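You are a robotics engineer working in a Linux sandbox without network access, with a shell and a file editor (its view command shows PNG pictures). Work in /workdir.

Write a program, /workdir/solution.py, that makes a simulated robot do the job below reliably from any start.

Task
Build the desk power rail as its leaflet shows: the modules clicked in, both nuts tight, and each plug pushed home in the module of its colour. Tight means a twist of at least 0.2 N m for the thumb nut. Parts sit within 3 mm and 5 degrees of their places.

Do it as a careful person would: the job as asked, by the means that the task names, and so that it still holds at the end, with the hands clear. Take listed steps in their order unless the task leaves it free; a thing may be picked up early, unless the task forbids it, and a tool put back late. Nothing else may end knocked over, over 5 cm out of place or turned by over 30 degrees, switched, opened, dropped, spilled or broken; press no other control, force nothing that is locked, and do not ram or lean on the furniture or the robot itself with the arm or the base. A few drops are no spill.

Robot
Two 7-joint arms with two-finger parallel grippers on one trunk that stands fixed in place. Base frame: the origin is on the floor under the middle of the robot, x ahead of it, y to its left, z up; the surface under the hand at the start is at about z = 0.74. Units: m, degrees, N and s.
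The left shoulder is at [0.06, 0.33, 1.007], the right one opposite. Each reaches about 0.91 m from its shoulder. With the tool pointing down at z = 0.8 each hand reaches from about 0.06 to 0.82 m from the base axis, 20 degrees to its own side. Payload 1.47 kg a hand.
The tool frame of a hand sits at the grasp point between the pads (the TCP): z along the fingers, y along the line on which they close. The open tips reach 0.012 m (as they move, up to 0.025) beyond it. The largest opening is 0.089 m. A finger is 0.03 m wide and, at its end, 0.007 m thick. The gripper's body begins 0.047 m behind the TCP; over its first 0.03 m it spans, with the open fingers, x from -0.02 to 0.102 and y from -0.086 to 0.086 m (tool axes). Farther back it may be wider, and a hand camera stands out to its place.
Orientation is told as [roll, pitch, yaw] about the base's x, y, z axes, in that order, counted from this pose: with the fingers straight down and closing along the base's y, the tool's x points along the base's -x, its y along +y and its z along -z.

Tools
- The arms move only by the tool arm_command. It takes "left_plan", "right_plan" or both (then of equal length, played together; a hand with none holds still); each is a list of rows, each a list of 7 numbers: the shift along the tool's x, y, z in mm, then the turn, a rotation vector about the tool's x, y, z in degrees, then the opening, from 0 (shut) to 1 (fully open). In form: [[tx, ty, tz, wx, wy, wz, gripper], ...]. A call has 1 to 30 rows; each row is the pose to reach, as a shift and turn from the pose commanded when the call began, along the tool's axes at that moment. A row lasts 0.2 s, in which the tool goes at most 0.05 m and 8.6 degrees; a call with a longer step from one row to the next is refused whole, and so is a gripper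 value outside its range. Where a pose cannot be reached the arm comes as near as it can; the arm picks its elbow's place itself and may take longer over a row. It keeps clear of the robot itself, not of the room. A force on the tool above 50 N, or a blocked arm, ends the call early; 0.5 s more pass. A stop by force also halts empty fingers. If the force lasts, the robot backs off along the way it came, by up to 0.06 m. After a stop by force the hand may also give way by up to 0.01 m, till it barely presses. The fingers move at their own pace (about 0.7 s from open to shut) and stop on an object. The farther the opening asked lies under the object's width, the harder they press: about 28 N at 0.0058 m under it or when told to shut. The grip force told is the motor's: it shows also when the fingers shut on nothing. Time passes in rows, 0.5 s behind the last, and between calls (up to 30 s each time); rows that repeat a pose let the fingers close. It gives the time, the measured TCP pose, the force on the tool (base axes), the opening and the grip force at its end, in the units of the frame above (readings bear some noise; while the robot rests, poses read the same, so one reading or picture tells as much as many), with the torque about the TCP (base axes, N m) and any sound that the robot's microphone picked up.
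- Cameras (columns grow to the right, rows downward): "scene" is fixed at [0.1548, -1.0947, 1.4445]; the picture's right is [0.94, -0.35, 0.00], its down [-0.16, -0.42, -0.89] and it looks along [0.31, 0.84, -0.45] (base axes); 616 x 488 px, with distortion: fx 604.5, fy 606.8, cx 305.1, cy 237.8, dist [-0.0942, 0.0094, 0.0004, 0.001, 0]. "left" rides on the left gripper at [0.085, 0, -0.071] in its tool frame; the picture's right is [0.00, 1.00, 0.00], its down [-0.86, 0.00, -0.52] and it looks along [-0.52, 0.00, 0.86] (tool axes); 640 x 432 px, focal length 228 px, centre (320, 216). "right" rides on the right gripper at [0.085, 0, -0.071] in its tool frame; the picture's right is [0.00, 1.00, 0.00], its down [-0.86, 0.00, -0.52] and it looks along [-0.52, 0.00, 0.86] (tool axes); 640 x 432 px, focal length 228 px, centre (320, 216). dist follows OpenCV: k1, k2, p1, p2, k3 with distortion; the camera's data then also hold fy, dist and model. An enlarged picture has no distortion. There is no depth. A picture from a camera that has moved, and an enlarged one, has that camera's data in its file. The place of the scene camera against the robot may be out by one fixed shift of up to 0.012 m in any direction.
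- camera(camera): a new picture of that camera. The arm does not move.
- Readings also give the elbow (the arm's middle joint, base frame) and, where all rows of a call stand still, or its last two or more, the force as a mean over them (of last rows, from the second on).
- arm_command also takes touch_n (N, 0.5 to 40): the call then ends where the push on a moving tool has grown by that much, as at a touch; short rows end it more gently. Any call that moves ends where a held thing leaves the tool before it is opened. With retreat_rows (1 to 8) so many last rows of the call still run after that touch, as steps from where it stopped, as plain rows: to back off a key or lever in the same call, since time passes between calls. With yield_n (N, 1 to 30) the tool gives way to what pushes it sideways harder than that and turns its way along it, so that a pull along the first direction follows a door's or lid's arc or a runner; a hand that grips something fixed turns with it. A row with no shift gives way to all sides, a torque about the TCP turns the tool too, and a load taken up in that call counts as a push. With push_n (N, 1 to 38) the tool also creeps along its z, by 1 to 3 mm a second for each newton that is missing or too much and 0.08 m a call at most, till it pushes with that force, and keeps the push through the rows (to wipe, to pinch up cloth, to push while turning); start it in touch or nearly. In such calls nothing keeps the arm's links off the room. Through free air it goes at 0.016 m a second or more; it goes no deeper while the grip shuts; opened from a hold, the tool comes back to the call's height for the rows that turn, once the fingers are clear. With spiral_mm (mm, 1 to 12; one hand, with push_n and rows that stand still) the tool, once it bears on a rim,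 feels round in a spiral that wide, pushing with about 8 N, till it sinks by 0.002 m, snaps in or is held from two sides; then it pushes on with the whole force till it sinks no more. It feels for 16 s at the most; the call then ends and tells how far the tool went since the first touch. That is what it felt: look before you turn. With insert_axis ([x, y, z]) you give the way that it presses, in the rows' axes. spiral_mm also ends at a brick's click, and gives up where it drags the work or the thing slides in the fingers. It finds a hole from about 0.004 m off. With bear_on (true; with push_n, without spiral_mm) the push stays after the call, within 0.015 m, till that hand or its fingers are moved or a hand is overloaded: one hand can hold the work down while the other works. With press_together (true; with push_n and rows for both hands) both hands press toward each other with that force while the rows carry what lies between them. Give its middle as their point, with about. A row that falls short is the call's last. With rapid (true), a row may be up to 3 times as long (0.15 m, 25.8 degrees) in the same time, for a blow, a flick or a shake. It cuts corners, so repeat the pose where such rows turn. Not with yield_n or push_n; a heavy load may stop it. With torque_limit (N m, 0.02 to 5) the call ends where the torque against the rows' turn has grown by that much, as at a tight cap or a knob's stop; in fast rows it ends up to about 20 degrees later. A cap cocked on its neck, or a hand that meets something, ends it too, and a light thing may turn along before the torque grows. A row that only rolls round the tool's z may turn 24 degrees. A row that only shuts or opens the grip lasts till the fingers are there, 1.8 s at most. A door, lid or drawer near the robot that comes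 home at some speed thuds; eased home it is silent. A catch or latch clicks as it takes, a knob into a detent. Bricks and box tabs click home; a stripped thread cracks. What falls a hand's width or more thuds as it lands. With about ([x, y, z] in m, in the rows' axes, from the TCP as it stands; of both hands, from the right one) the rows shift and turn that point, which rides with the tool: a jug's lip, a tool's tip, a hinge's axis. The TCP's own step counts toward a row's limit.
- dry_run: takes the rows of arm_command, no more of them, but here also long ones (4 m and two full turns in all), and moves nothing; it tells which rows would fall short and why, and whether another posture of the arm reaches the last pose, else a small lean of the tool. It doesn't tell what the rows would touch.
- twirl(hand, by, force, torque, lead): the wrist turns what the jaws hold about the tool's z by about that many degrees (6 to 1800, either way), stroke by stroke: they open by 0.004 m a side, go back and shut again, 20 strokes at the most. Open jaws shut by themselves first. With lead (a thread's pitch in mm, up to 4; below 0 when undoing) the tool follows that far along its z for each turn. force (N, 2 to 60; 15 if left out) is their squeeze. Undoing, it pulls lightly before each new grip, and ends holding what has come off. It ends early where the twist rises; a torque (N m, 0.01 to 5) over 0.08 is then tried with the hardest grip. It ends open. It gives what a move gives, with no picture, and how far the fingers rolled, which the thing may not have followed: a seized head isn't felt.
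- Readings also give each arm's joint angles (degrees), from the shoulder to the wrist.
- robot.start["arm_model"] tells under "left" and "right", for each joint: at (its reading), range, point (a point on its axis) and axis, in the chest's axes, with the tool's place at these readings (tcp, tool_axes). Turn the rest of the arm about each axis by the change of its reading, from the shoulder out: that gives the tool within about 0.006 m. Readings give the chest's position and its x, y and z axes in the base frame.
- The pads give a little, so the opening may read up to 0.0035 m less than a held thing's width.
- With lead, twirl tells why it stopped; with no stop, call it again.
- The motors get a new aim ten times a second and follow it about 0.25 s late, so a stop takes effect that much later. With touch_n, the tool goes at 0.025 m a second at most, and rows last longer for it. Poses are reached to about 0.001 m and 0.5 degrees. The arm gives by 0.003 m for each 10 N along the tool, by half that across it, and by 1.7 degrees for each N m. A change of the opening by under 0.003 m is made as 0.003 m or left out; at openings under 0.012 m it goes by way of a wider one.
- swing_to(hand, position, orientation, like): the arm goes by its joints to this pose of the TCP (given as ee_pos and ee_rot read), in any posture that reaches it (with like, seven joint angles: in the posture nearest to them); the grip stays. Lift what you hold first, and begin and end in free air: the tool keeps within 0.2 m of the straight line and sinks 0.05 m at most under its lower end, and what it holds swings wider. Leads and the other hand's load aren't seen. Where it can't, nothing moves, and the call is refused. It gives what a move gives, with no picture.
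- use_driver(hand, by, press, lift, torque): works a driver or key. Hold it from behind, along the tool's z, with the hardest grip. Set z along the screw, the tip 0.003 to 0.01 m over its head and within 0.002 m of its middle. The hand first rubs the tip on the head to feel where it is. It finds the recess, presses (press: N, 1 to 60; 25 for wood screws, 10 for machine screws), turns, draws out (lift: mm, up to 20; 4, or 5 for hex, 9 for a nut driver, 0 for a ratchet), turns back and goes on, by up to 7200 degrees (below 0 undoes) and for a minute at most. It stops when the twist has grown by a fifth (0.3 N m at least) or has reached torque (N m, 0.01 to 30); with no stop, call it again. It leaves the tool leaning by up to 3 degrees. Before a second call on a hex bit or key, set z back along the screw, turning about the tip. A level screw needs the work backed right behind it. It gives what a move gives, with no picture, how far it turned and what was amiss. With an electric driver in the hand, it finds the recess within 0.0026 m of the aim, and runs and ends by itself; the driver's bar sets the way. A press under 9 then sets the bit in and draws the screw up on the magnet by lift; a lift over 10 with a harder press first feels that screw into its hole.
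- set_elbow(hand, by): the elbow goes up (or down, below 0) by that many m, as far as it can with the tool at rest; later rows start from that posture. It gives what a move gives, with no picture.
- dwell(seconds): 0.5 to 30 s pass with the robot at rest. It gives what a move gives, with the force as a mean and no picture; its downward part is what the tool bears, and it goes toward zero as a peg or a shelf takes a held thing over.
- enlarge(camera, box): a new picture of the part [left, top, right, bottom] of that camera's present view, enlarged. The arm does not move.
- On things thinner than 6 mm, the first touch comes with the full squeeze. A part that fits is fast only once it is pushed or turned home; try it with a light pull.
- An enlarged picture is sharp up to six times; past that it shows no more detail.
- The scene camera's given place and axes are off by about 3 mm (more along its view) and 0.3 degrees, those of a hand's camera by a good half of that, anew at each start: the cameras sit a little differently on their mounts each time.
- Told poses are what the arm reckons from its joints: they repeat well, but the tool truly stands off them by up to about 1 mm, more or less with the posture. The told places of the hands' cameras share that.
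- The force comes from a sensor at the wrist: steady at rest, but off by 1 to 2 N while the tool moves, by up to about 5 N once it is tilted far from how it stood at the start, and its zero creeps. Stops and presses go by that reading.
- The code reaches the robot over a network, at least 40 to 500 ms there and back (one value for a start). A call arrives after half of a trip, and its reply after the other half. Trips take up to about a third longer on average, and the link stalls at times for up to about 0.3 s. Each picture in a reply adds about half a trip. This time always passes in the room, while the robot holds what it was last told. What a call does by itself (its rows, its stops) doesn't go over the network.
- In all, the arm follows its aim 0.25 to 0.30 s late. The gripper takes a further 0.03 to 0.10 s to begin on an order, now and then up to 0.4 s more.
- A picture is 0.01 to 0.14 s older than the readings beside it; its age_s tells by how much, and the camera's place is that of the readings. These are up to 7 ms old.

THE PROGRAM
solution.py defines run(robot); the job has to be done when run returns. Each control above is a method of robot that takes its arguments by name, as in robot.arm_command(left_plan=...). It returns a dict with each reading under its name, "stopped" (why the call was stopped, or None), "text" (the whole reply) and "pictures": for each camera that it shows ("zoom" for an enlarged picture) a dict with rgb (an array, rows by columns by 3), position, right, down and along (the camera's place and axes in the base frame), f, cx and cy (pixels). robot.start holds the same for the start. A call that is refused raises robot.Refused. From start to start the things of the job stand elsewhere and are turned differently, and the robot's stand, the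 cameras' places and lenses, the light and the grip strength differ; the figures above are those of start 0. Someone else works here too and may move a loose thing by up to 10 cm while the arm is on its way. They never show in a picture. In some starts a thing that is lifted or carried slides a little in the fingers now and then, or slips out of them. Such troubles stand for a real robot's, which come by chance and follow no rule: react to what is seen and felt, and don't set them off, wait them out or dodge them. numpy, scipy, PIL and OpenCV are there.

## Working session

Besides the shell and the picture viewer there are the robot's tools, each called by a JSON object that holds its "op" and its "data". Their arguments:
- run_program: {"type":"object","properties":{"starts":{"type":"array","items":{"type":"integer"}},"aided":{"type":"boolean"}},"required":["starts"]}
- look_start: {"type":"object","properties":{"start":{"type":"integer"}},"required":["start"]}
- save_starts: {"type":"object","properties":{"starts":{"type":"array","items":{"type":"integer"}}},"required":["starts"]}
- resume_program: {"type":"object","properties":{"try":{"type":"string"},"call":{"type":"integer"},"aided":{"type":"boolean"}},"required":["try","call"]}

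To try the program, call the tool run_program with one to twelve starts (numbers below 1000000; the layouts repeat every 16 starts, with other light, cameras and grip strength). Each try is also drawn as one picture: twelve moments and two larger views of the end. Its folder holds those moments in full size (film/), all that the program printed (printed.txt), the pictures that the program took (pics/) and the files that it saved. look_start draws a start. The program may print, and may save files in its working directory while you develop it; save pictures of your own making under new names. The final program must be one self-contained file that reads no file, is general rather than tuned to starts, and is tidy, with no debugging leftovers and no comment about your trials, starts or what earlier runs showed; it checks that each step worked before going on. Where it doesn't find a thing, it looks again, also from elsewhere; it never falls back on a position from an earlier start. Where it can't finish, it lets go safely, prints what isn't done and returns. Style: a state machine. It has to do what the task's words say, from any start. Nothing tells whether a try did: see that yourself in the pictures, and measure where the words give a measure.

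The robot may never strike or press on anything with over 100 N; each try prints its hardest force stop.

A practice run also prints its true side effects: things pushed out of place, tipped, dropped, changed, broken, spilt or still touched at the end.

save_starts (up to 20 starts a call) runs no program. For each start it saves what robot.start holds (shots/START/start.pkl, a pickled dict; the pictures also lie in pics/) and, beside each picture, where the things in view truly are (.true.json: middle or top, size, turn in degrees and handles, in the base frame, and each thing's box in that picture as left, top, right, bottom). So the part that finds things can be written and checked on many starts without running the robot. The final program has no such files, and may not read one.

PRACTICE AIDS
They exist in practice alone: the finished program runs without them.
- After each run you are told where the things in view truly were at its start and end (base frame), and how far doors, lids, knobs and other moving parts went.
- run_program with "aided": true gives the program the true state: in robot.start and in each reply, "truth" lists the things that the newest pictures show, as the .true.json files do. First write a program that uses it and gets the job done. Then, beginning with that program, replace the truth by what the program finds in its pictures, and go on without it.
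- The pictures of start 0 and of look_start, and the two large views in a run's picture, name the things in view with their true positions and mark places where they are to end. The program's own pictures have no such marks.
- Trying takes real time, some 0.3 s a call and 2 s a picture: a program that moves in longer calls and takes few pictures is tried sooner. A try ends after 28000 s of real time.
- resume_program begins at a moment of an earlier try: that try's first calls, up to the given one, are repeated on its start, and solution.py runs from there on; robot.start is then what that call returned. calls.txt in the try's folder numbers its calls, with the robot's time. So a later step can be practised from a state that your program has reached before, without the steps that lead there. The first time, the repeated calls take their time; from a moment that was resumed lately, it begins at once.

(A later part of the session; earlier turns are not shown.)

```bash
cd /workdir; cat src/j_job.py
```

```text
# ------------------------------------------------------------ the state machine

SETBACKS_PER_PART, MOVES_PER_PART, TRIES_PER_MOVE = 10, 14, 4
SQUEEZE, SNUG, NUT_TORQUE = 8 * MM, 3.5 * MM, 0.3
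HEAVIEST, PUSHES = 2.8, (15, 22, 28, 33, 38, 38)
SNAPPING = ("module", "plug")

# A picture that shows nothing of use can leave a fit without a solution; that is a setback like any other.
MISHAPS = (Setback, ValueError, IndexError, cv2.error)


class State(enum.Enum):
    PREPARE = "park the arms and calibrate the hand cameras"
    FIND_RAIL = "find the rail"
    SURVEY = "look over the bench for the loose parts"
    CHOOSE = "take up the leaflet's next step"
    LOCATE = "look closely at the part"
    PLAN = "choose a grasp and where the part goes"
    PICK = "take the part"
    SET_DOWN = "set the part on the table for a better grasp"
    ALIGN = "line the part up over its seat"
    INSERT = "put the part in"
    PRESS = "press the part home with the finger tips"
    TIGHTEN = "screw a nut tight"
    VERIFY = "see that the part sits in its place"
    RECOVER = "free the hand after a setback"
    FINISH = "clear the hands and report"
    DONE = "done"


class Job:
    """Builds the rail; each state is the method of its name and returns the next state."""

    def __init__(self, robot):
        self.link, self.bench = Link(robot), Bench()
        self.arms = [Arm(self.link, side) for side in HANDS]
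        self.planner = Planner(self.bench, self.arms)
        self.arm, self.part, self.move = self.arms[0], None, None
        self.bench_changed = False
        self.setbacks = self.moves = self.tries = self.presses = 0
        self.bias, self.seat, self.trouble = 0.0, None, None

    def run(self, state=State.PREPARE):
        while state is not State.DONE:
            try:
                state = getattr(self, state.name.lower())()
            except MISHAPS as setback:
                self.trouble = f"could not {state.value}: {setback}"
                print(f"Setback with the {self.part.name if self.part else 'rail'}, {self.trouble}.")
                self.setbacks += 1
                self.planner.whim = min(0.3 * (self.setbacks - 1), 1.2)
                state = State.RECOVER if self.setbacks < SETBACKS_PER_PART + 4 else State.FINISH

    # Helpers of the states

    def travel(self, arm, goal, gap=None):
        """Bring an arm's tool to a pose, with the other arm parked, and there have this opening."""
        if arm is not self.arm:
            self.travel(self.arm, self.arm.home)
            self.arm = arm
        if gap is not None:
            arm.opening = min(arm.opening, gap)
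        load = self.move if arm.holding else None
        rows = None if arm.awry and not load else self.planner.route(arm, goal, load)
        for rise in (0, 0.06, 0.12):
            if rows is None:
                arm.untangle(rise)
                rows = self.planner.route(arm, goal, load)
        if rows is None:
            raise Setback("there is no way to the pose")
        arm.arrive(rows)
        if gap is not None:
            arm.set_opening(gap)

    def jitter(self):
        """A level shift that makes a second look differ from the first."""
        return 0.06 * (self.planner.vary(3) - self.planner.whim / 2) * [1, 1, 0]

    def look_from(self, arm, eye, yaw):
        """Bring an arm's camera as near to a place as it reaches, with the hand turned about this way."""
        eye, tools, costs = eye + self.jitter(), [], []
        inward = unit((arm.chain.shoulder - eye) * [1, 1, 0])
        for extra, back in itertools.product((0, 15, -15, 30, -30), (0, 0.04, 0.08, 0.12)):
            R = hand_down(yaw + extra, 15)
            tools.append(pose(eye + back * inward - R @ arm.mount[:3, 3], R))
            costs.append(abs(extra) / 25 + 12 * back)
        self.travel(arm, tools[np.argmin(self.planner.strain(arm, np.array(tools), 0) + costs)], FULL_GAP)

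    def look_at(self, places):
        """Two close pictures of each place."""
        pictures = []
        for place in places:
            arm, tools = self.planner.viewpoints(place)
            for tool in tools:
                self.travel(arm, tool, FULL_GAP)
                pictures.append(arm.close_up(place, 0.16))
        return pictures

    def look_at_part(self, part, T):
        ends = (-0.16, 0.16) if part.kind == "fascia" else (0,)
        return self.look_at([apply(T, part.shape.middle + end * X) for end in ends])

    def lost(self, part, reason):
        """A setback after which the part is sought anew, with less trust in the place where it seemed to be."""
        self.bench.decoys.append((part.looks, part.middle))
        self.bench_changed, part.delivered, self.presses = True, False, 0
        part.forget()
        return Setback(reason)

    def gripping(self):
        """Whether the fingers stand at the width by which the part is to be held."""
        return abs(self.arm.gap - self.move.width) < 4 * MM

    def check_grip(self):
        """Make sure that the part is still held as before; the fingers close up on one that has slid off a step."""
        if not self.arm.pinching:
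            raise Dropped("the part slipped from the fingers")
        if not self.gripping():
            self.move = self.move._replace(width=self.arm.gap)
            self.arm.set_opening(self.arm.gap - SQUEEZE)
            raise Setback("the part has slid in the fingers")

    def see_load(self, also=None):
        """Measure anew how the part sits in the fingers, in a picture that may also show a place."""
        arm, part = self.arm, self.move.part
        middle = apply(arm.tool @ inverse(self.move.hold), part.shape.middle)
        if part.kind == "fascia":
            picture = arm.picture()
        else:
            centre = middle if also is None else 0.6 * middle + 0.4 * also
            picture = arm.close_up(centre, 0.06 + 1.6 * part.shape.radius)
        self.check_grip()
        score, T = held_pose(part, self.move.hold, picture)
        if score > 0.2:
            self.move = self.move._replace(hold=inverse(T) @ picture.tool)
        return score > 0.2, picture

    def let_go(self):
        """Open the fingers a little and draw them off the part."""
        arm = self.arm
        arm.holding, self.move.part.delivered = False, self.move.final
        arm.set_opening(self.move.width + (8 if self.move.final else 12) * MM)
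        arm.withdraw(HOVER * way_out(arm.aim))

    def lift_off(self, height):
        """Raise the part (mm), out of the rail with a light pull first; one that holds there is left in it."""
        arm, part, start = self.arm, self.move.part, self.arm.aim
        in_rail = self.bench.within(CHANNEL.bounds, apply(start @ inverse(self.move.hold), part.shape.middle))
        for rise in (4, 8, height) if in_rail else (height,):
            arm.play(arm.path(shifted(start, rise * MM * Z), step=8 * MM))
            if in_rail and arm.force[2] < -HEAVIEST:
                arm.play(arm.path(start, step=8 * MM))
                arm.unload()
                part.pose = arm.tool @ inverse(self.move.hold)
                self.let_go()
                part.delivered = True
                raise Setback(f"the {part.name} is caught in the rail")

    def height_over_seat(self):
        return ((self.arm.tool @ inverse(self.move.hold))[2, 3] - self.seat[2, 3]) / MM

    def inside(self, height):
        """Whether the part has found its way in, at this height (mm) over its seat."""
        return height + self.part.shape.bounds[0, 2] / MM < FITTINGS[self.part.kind].inside

    def snapped(self):
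        """Whether the part has been heard to snap in since it was taken up."""
        self.part.fast |= self.link.snapped and self.part.kind in SNAPPING
        return self.part.fast

    def sink(self):
        """Lower the part until it bears on something; tells whether it has found its way in."""
        for _ in range(3):
            self.arm.feel(-(self.height_over_seat() + 1.5) * MM * Z, 5)
            if self.inside(self.height_over_seat()):
                return True
            self.arm.push(8)
            if self.arm.force[2] > 6:
                break
        return self.inside(self.height_over_seat())

    def find_way_in(self):
        """Lower the part, feeling round if it bears on a rim; a plug's short pin is always felt in."""
        kind = self.part.kind
        found = self.sink() and kind != "plug"
        for radius, margin in () if kind == "module" else ((3, 0.9), (4.5, 0.4), (6, 0)):
            if not found:
                self.arm.push(8)
                self.arm.rub(radius)
                doubt = margin - 0.5 * self.tries
                found = self.inside(self.height_over_seat() + doubt) if kind == "plug" else self.sink()
        return found

    def push_home(self, aside=0.0, floor=0.0):
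        """Nudge the part (mm) along the rail, then push ever harder till it snaps or the tool is under the floor.

        A module can snap in with its foot still on the next ridge, so it is then pushed toward the one before it.
        """
        self.arm.push(6, aside * MM * self.bench.rail[:3, 0])
        for force in PUSHES:
            self.arm.push(force)
            if force > 20 and (self.snapped() or self.arm.tool[2, 3] < floor):
                break
        if self.part.kind == "module" and self.snapped():
            self.arm.push(15, -SNUG * self.bench.rail[:3, 0])
        self.arm.unload()

    def slide_to_and_fro(self):
        """Slide the fascia lengthwise under a light push, so that an end that rides on a module drops beside it."""
        for aside in (-2.5, 4):
            self.arm.push(5, aside * MM * self.bench.rail[:3, 0])
        self.arm.unload()

    def back_out(self, bias):
        """Lift the part off its seat, to be lined up anew and this much (mm) farther along the rail."""
        self.arm.unload()
        self.tries, self.bias = self.tries + 1, self.bias + bias
        if self.tries >= TRIES_PER_MOVE:
            raise Setback(f"the {self.part.name} does not go in")
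        if self.part.kind == "plug" and not self.part.sure_of_way:
            self.move = self.move._replace(hold=HALF_TURN @ self.move.hold)
        self.lift_off(FITTINGS[self.part.kind].entry + 16 - self.height_over_seat())
        return State.ALIGN

    def screw_down(self, nut, degrees):
        """Turn a nut that sits on its stud until it is tight; tells whether it is."""
        tips = np.append(nut.pose[:2, 3], self.bench.seat(nut)[2, 3] + 9 * MM)
        arm, tool = self.planner.upright(tips, 37 * MM, range(0, 360, 45), self.arm)
        self.travel(arm, shifted(tool, 25 * MM * Z), 37 * MM)
        if arm.feel(-25 * MM * Z, 6):
            raise Setback("the fingers met something beside the nut")
        for _ in range(6):
            tight = arm.twirl(degrees, lead=1.0, torque=NUT_TORQUE)
            level = pose(tool[:3, 3], align(arm.aim[:3, 2], -Z) @ arm.aim[:3, :3])
            arm.set_opening(37 * MM)
            arm.line(shifted(level, HOVER * Z if tight else 0))
            if tight:
                return True
        raise Setback("the nut does not come tight")

    # The states

    def prepare(self):
        for arm in self.arms:
            arm.swing(arm.home)
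        for arm in self.arms:
            for x, y in ((0.32, 0.10), (0.30, 0.25), (0.34, 0.0)):
                self.travel(arm, pose([x, arm.sign * y, 0.86], hand_down(180, 10)), FULL_GAP)
                if arm.calibrate():
                    break
        return State.FIND_RAIL

    def find_rail(self):
        for x, y in ((0.55, 0), (0.55, -0.15), (0.55, 0.15), (0.48, 0)):
            self.look_from(self.arms[y <= 0], np.array([x, y, 1.15]), 180)
            score, rail = find_rail(self.arm.picture())
            if score > 0.25:
                self.bench.rail = rail
                pictures = self.look_at(apply(rail, [[0.13, 0, 0.01], [-0.13, 0, 0.01]]))
                rail, score = fit(NESTED_RAIL, rail, pictures, WIDE + WIDE[2:] + FINE, (20, 20, 10, 0.05, 0.05, 5))
                self.bench.rail = rail if score > 0.3 else None
                if score > 0.3:
                    return State.SURVEY
        raise Setback("the rail is not to be seen")

    def survey(self):
        bench, pictures = self.bench, []
        for arm in sorted(self.arms, key=lambda arm: arm is not self.arm):
            views = []
            for out in (0.07, 0.21, 0.35, 0.48):
                eye = np.array([0.59, bench.rail[1, 3] + arm.sign * out, 1.1])
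                self.look_from(arm, eye, -90 * arm.sign)
                views.append(arm.picture((320, 135), 1.6))
            if not arm.balance.any():
                arm.balance[:] = bench.white_balance(views)
            pictures += views
        for part in bench.parts:
            if part.delivered:
                continue
            if part.kind == "fascia":
                score, T = bench.find_fascia(part, pictures)
                part.pose = T if score > 0.2 else None
            elif part.pose is not None and not bench.still_there(part, pictures):
                part.forget()
            if part.kind == "plug" and part.pose is None:
                part.pose = bench.in_holder(part, pictures)
        bench.find_missing(pictures)
        self.bench_changed = False
        return State.CHOOSE

    def choose(self):
        waiting = [part for part in self.bench.parts if not part.placed]
        if not waiting:
            return State.FINISH
        part = waiting[0]
        if part is not self.part:
            self.part, self.planner.whim, self.link.snapped = part, 0.0, False
            self.setbacks = self.moves = self.presses = 0
        if part.delivered:
            return State.VERIFY
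        twins = [twin for twin in waiting if twin.looks == part.looks and twin.pose is not None]
        if not twins:
            self.bench_changed = True
            raise Setback(f"the {part.name} is not to be seen")
        if part.pose is None or not self.moves:
            twin = min(twins, key=lambda twin: (twin.middle - self.bench.rail[:3, 3]) @ self.bench.rail[:3, 0])
            part.pose, twin.pose, part.last_seen, twin.last_seen = twin.pose, part.pose, twin.last_seen, part.last_seen
        return State.LOCATE

    def locate(self):
        bench, part = self.bench, self.part
        pictures, place = self.look_at_part(part, part.pose), part.middle
        if part.kind == "fascia":
            score, T = settle_fascia(part.pose, pictures, bench.screens(place, part, span=0.3))
            seen, rail = bench.sight_rail(bench.rail[:3, 3], pictures, [(FASCIA, T)], reach=0.25)
            T = bench.rail @ inverse(rail) @ T if seen > 0.25 else T
        elif part.kind == "plug":
            T = bench.in_holder(part, pictures)
            part.sure_of_way = T is not None
            score, T = (1.0, T) if T is not None else bench.examine(part, place, pictures, reach=32 * MM)
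        else:
            score, T = bench.examine(part, place, pictures)
        if score < max(0.27 - 0.02 * self.setbacks, 0.19):
            raise self.lost(part, f"the {part.name} is not where it was seen")
        if part.label:
            labelled = right_way_round(part, T, pictures)
            part.sure_of_way, T = labelled is not None, T if labelled is None else labelled
        elif part.kind == "plug":
            T = min(T, T @ HALF_TURN, key=lambda way: apart(way, part.pose)[1])
        part.pose = tidy(part, T)
        for other in self.neighbours(part):
            if len(bench.showing(other.middle, pictures)) > 1:
                score, T = bench.examine(other, other.middle, pictures, reach=8 * MM, good=0.4)
                other.pose = tidy(other, T) if score > 0.4 else other.pose
        return State.PLAN

    def neighbours(self, part):
        """The loose parts that lie close enough to get in the fingers' way, the nearest first."""
        loose = [other for other in self.bench.parts if other is not part and other.pose is not None
                 and not other.placed and other.kind not in ("plug", "fascia")]
        ranked = sorted(((np.linalg.norm(other.middle - part.middle), other) for other in loose), key=first)
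        return [other for distance, other in ranked if distance < 75 * MM]

    def plan(self):
        self.moves += 1
        if self.moves > MOVES_PER_PART:
            self.trouble = f"the {self.part.name} could not be brought to its place"
            return State.FINISH
        self.planner.whim = max(self.planner.whim, min(0.2 * (self.moves - 3), 1.2))
        self.move = self.planner.next_move(self.part, self.part.sure_of_way or not self.part.label)
        for other in self.neighbours(self.part):
            self.move = self.move or self.planner.next_move(other, False)
        if self.move is None:
            raise Setback(f"there is no room to grasp the {self.part.name}")
        return State.PICK

    def pick(self):
        part, arm, hold, width, opening = self.move[:5]
        grasp = part.pose @ hold
        self.travel(arm, shifted(grasp, HOVER * way_out(grasp)), opening)
        picture = arm.picture() if part.kind == "fascia" else arm.close_up(part.middle, 0.11)
        score, T = pose_under_hand(part, picture, self.bench.screens(part.middle, part, span=part.shape.radius + 0.06))
        if score < 0.2 or apart(T, part.pose)[0] > 5 * MM:
            raise Setback(f"the {part.name} has moved")
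        part.pose, grasp = T, T @ hold
        arm.line(shifted(grasp, 25 * MM * way_out(grasp)))
        if arm.feel(grasp[:3, 3] - arm.aim[:3, 3], 5) and apart(arm.tool, grasp)[0] > 2.5 * MM:
            self.bench_changed = self.setbacks > 0
            raise Setback("the fingers met something")
        self.move = self.move._replace(hold=pose((inverse(T) @ arm.tool)[:3, 3], hold[:3, :3]))
        arm.set_opening(width - SQUEEZE)
        if not self.gripping():
            arm.set_opening(max(opening, arm.gap + 6 * MM))
            raise self.lost(part, f"the fingers missed the {part.name}")
        arm.holding, self.tries, self.bias = True, 0, 0.5 * (part.kind == "module")
        self.move = self.move._replace(hold=centred(self.move.hold, hold))
        self.lift_off(22)
        return State.ALIGN if self.move.final else State.SET_DOWN

    def set_down(self):
        arm, part = self.arm, self.move.part
        self.travel(arm, shifted(self.move.goal @ self.move.hold, 25 * MM * Z))
        self.see_load()
        drop = part.shape.lowest(arm.tool @ inverse(self.move.hold)) - part.shape.lowest(self.move.goal)
        arm.feel(-(drop + 6 * MM) * Z, 3)
        self.check_grip()
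        part.pose = lying_flat(part.shape, arm.tool @ inverse(self.move.hold), [part.shape.lowest(self.move.goal)])
        self.let_go()
        return State.SURVEY if self.bench_changed else State.CHOOSE

    def align(self):
        arm, part, bench = self.arm, self.part, self.bench
        fitting, goal = FITTINGS[part.kind], self.move.goal
        self.travel(arm, shifted(goal @ self.move.hold, (fitting.entry + 16) * MM * Z))
        for height in (fitting.entry + 4, fitting.entry):
            seen, picture = self.see_load(goal[:3, 3])
            load = picture.tool @ inverse(self.move.hold)
            along = 0.01 if part.kind == "fascia" else 2.0
            score, rail = bench.sight_rail(goal[:3, 3], [picture], [(part.shape, load)], along)
            if not seen or score < 0.15:
                raise Setback("the part or its seat is not to be made out")
            seat = rail @ inverse(bench.rail) @ goal
            if part.kind == "nut":
                seat = pose(seat[:3, 3], align(load[:3, 2], Z) @ load[:3, :3])
            tool = shifted(seat, self.bias * MM * rail[:3, 0]) @ self.move.hold
            gap = bench.room(part).clearance(hand_boxes(self.move.width), [bench.rail @ inverse(rail) @ tool])[0]
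            if gap < -0.5 * MM:
                raise Setback("the part has shifted too far in the fingers")
            arm.line(shifted(tool, height * MM * Z))
        self.seat = seat
        return State.INSERT

    def insert(self):
        arm, part, hold = self.arm, self.part, self.move.hold
        if not self.find_way_in():
            return self.back_out(1.0 * (part.kind == "module"))
        home = (self.seat @ hold)[2, 3]
        if part.kind == "module":
            self.push_home(-self.bias - 0.4, home + 2.5 * MM)
            if not self.snapped() and self.height_over_seat() < 2.5:
                self.push_home(-3.5, home + 2.5 * MM)
            if not self.snapped() and self.height_over_seat() > 6:
                return self.back_out(0.0)
        elif part.kind == "plug":
            on_pin = self.height_over_seat() > 2.5
            self.push_home(floor=home - 2 * MM)
            if not on_pin and not self.snapped():
                raise Setback(f"the {part.name} is not held as it seemed to be")
            if not self.snapped() and not self.inside(self.height_over_seat() + 0.5):
                return self.back_out(0.0)
        elif part.kind == "fascia":
            self.slide_to_and_fro()
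        else:
            arm.unload()
        part.pose = arm.tool @ inverse(hold)
        self.let_go()
        return State.TIGHTEN if part.kind == "nut" else State.VERIFY

    def press(self):
        part = self.part
        self.presses += 1
        along, _, height = apply(inverse(self.bench.seat(part)), part.pose[:3, 3]) / MM
        on_ridge = part.kind == "module" and not part.fast and height < 3
        wide = part.kind == "module" and part.shape.bounds[1, 0] > 20 * MM
        top = apply(part.pose, [0, 0, part.shape.boxes[:2 if part.kind == "module" else 1, 1, 2].max()])
        arm, tool = self.planner.upright(top, 28 * MM * wide, (90, -90), self.arm)
        self.travel(arm, shifted(tool, 15 * MM * Z), 28 * MM * wide)
        if arm.feel(-19 * MM * Z):
            arm.push(6)
            self.push_home(on_ridge * (3.5 if along < -1 else -3.5))
        elif not part.fast:
            raise self.lost(part, f"the {part.name} is not under the fingers")
        arm.withdraw(HOVER * Z)
        return State.VERIFY

    def tighten(self):
        self.presses += 1
        self.part.fast = self.screw_down(self.part, 1800)
        for nut in self.bench.parts:
            if nut.kind == "nut" and nut.placed:
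                self.screw_down(nut, 180)
        return State.VERIFY

    def verify(self):
        bench, part = self.bench, self.part
        offset = bench.offset_from_seat(part, self.look_at_part(part, bench.seat(part)))
        seat, fast, pressed_twice = bench.seat(part), self.snapped(), self.presses > 1
        shift, tilt, height = (np.inf,) * 3 if offset is None else \
            (np.linalg.norm(offset[:2, 3]) / MM, angle(offset[:3, 2], Z), offset[2, 3] / MM)
        if part.kind == "fascia" and offset is not None:
            height += STUD_X * abs(offset[2, 0])
        straight = shift < 2.8 and tilt < 4.5
        home = straight and height < FITTINGS[part.kind].home
        if fast:
            part.placed = home or offset is None or pressed_twice
        elif part.kind == "module":
            part.placed = pressed_twice and home and height < 0.8
        else:
            part.placed = home and part.kind in ("block", "fascia")
        if part.placed:
            part.pose = pose([*part.pose[:2, 3], seat[2, 3]], seat[:3, :3]) if part.kind == "nut" else seat
            return State.SURVEY if self.bench_changed else State.CHOOSE
        part.pose = seat if offset is None else seat @ offset
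        if part.kind == "nut" and (fast or straight and self.inside(height)):
            return State.TIGHTEN
        if part.kind in SNAPPING and (fast or shift < 4.5 and tilt < 9 and self.inside(height) and not pressed_twice):
            return State.PRESS
        if part.kind == "plug" and pressed_twice and not part.sure_of_way:
            part.pose = part.pose @ HALF_TURN
        part.delivered, self.presses = False, 0
        if offset is None and part.kind != "fascia":
            part.forget()
        return State.SURVEY if offset is None else State.LOCATE

    def recover(self):
        arm, move = self.arm, self.move
        arm.aim = pose(arm.tool[:3, 3], arm.aim[:3, :3]) if apart(arm.tool, arm.aim)[1] < 2 else arm.tool
        if arm.holding and not arm.pinching:
            part = move.part
            part.pose, arm.holding, self.bench_changed = arm.tool @ inverse(move.hold), False, True
            part.delivered = move.final and np.linalg.norm((part.pose - move.goal)[:2, 3]) < 10 * MM
            if not part.delivered and part.kind != "fascia":
                part.forget()
        elif arm.holding and move.final and self.snapped():
            self.let_go()
        elif arm.holding:
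            with contextlib.suppress(OutOfReach):
                self.lift_off(30)
            self.see_load()
            move = self.planner.put_away(self.move) if self.setbacks < SETBACKS_PER_PART + 2 else None
            if move is None:
                return State.FINISH
            self.move = move
            return State.SET_DOWN
        elif arm.pinching:
            arm.set_opening(arm.gap + 8 * MM)
        if arm.aim[2, 3] < 0.95:
            arm.withdraw(HOVER * way_out(arm.aim))
        if self.setbacks >= SETBACKS_PER_PART:
            return State.FINISH
        if self.bench.rail is None:
            return State.PREPARE
        return State.SURVEY if self.part is None or self.bench_changed and not self.part.delivered else State.CHOOSE

    def finish(self):
        try:
            if self.arm.holding:
                self.arm.feel(-0.2 * Z)
                self.let_go()
            self.travel(self.arm, self.arm.home)
        except MISHAPS as setback:
            print(f"The hand could not be parked: {setback}")
        missing = [part.name for part in self.bench.parts if not part.placed]
        print(f"Not done ({self.trouble}): {', '.join(missing)}." if missing else "The power rail is built.")
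        return State.DONE


def centred(hold, planned):
    """A hold after the closing fingers have brought the part to their middle."""
    closing = planned[:3, 1]
    return shifted(hold, closing * (closing @ (planned - hold)[:3, 3]))


def run(robot):
    Job(robot).run()
```

```bash
cd /workdir; sed -n 1,30p src/i_plan.py; for s in 286 242 204 60; do echo == $s; tail -n 12 runs/054_start$s/printed.txt | cut -c1-220; done; grep -n -i "fascia" runs/054_start60/log.txt | cut -c1-220 | head -60
```

```text
# ------------------------------------------------------ planning grasps and moves

PAD_WIDTH, HOVER, MARGINS = 32.6 * MM, 45 * MM, (14 * MM, 7 * MM)
LEAN_RANGE, DROP_ANGLE = (-35, 64), 15

# For each kind of part: the axes along which the fingers may close as it goes in, how far the hand may
# lean then, and the heights (mm) above its seat at which it is lined up, under which its lowest point has
# found the way in, and under which it is home.
Fitting = collections.namedtuple("Fitting", "axes lean entry inside home")
FITTINGS = {"module": Fitting("y", 16, 32, 10.5, 1.8), "block": Fitting("xy", 21, 42, 6, 5),
            "fascia": Fitting("y", 11, 29, 2.2, 3.2), "nut": Fitting("xy", 26, 17, 8.5, 1.8),
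            "plug": Fitting("xy", 61, 21, -1.5, 2.2)}

# `hold` is the tool's pose in the part's frame, `goal` the pose that the part is to be given.
Move = collections.namedtuple("Move", "part arm hold width opening goal final")


def hand_boxes(gap, opening=None):
    return np.concatenate([finger_boxes(gap, opening), HAND_BOXES])


def tilts(poses):
    return np.degrees(np.arccos(np.clip(-poses[..., 2, 2], -1, 1)))


def raised(poses, height):
    return np.array([shifted(T, height * way_out(T)) for T in poses])

== 286
Setback with the second end block, could not line the part up over its seat: the part slipped from the fingers.
== 242
Setback with the switch module, could not take the part: the part slipped from the fingers.
Setback with the blank module, could not take the part: the blank module has moved.
Setback with the blank module, could not look closely at the part: the blank module is not where it was seen.
== 204
== 60
Setback with the usb module, could not look closely at the part: the usb module is not where it was seen.
Setback with the phone module, could not look closely at the part: the phone module is not where it was seen.
Setback with the fascia, could not put the part in: the fascia does not go in.
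Setback with the fascia, could not put the part in: the fascia does not go in.
Setback with the fascia, could not put the part in: the fascia does not go in.
Setback with the fascia, could not put the part in: the fascia is caught in the rail.
Not done (the fascia could not be brought to its place): fascia, first thumb nut, second thumb nut, red charger, usb stick, network tester, video stick.
46:  find_fascia 0.71 [625.8  14.9 756.2] r[  0.7  -0.8 -90.1]
72:  survey [('switch mod', [440, 309, 763]), ('first whit', [578, 361, 771]), ('second whi', [540, 275, 771]), ('red socket', [685, 382, 771]), ('blank modu', [474, -408, 753]), ('usb module', [767, -320, 768]), ('phone
481:  find_fascia 0.71 [625.7  15.  756.1] r[  0.2  -0.2 -90.1]
483:  survey [('usb module', [384, 110, 753]), ('phone modu', [639, -371, 768]), ('network mo', [475, -244, 768]), ('audio modu', [652, -245, 768]), ('video modu', [563, -345, 769]), ('first end ', [727, -116, 769]), ('s
606:  find_fascia 0.69 [625.9  15.1 756.4] r[  0.9  -0.8 -90.1]
608:  survey [('phone modu', [384, 110, 753]), ('network mo', [475, -244, 768]), ('audio modu', [652, -245, 768]), ('video modu', [563, -345, 769]), ('first end ', [727, -116, 769]), ('second end', [751, 6, 767]), ('fasc
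1026:LOCATE fascia  call 646 t1520 real 2425
1039:PLAN fascia  call 656 t1544 real 2451
1040:  move fascia left final w52 lean 0>0 goal [530.5  15.2 776.3] r[ -0.   -0.  -89.9]
1041:PICK fascia  call 656 t1544 real 2452
1050:ALIGN fascia  call 663 t1566 real 2479
1060:INSERT fascia  call 668 t1574 real 2494
1078:VERIFY fascia  call 679 t1601 real 2589
1091:LOCATE fascia  call 689 t1622 real 2613
1104:PLAN fascia  call 699 t1649 real 2641
1105:  move fascia left final w52 lean 1>0 goal [530.6  15.  776.3] r[ -0.   -0.  -89.9]
1106:PICK fascia  call 699 t1649 real 2642
1117:ALIGN fascia  call 708 t1673 real 2669
1127:INSERT fascia  call 713 t1680 real 2681
1161:ALIGN fascia  call 733 t1741 real 2931
1171:INSERT fascia  call 738 t1747 real 2942
1205:ALIGN fascia  call 758 t1808 real 3199
1215:INSERT fascia  call 763 t1814 real 3209
1249:ALIGN fascia  call 783 t1875 real 3459
1259:INSERT fascia  call 788 t1881 real 3469
1289:  !!SETBACK INSERT fascia the fascia does not go in
1290:RECOVER fascia  call 805 t1937 real 3696
1296:SET_DOWN fascia  call 809 t1942 real 3716
1303:CHOOSE fascia  call 814 t1956 real 3735
1304:LOCATE fascia  call 814 t1956 real 3735
1317:PLAN fascia  call 824 t1978 real 3759
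1318:  move fascia left final w52 lean 1>0 goal [530.6  15.  776.3] r[ -0.   -0.  -89.9]
1319:PICK fascia  call 824 t1978 real 3759
1331:ALIGN fascia  call 834 t2003 real 3782
1341:INSERT fascia  call 839 t2012 real 3796
1352:VERIFY fascia  call 846 t2027 real 3832
1365:LOCATE fascia  call 856 t2047 real 3852
1378:PLAN fascia  call 866 t2074 real 3876
1379:  move fascia left final w52 lean 1>0 goal [529.7  15.2 776.3] r[ -0.   -0.  -89.9]
1380:PICK fascia  call 866 t2074 real 3877
1391:ALIGN fascia  call 875 t2098 real 3900
1401:INSERT fascia  call 880 t2106 real 3911
1435:ALIGN fascia  call 900 t2166 real 4129
1445:INSERT fascia  call 905 t2172 real 4139
1479:ALIGN fascia  call 925 t2233 real 4404
1489:INSERT fascia  call 930 t2239 real 4415
1523:ALIGN fascia  call 950 t2300 real 4675
1533:INSERT fascia  call 955 t2306 real 4686
1563:  !!SETBACK INSERT fascia the fascia does not go in
1564:RECOVER fascia  call 972 t2362 real 4901
1570:SET_DOWN fascia  call 976 t2366 real 4920
1577:CHOOSE fascia  call 981 t2380 real 4937
1578:LOCATE fascia  call 981 t2380 real 4937
1591:PLAN fascia  call 991 t2400 real 4956
1592:  move fascia left final w52 lean 1>0 goal [529.7  15.2 776.3] r[ -0.   -0.  -89.9]
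1593:PICK fascia  call 991 t2400 real 4956
1605:ALIGN fascia  call 1001 t2424 real 4977
1615:INSERT fascia  call 1006 t2433 real 4991
1641:VERIFY fascia  call 1022 t2477 real 5142
1654:LOCATE fascia  call 1032 t2497 real 5162
```

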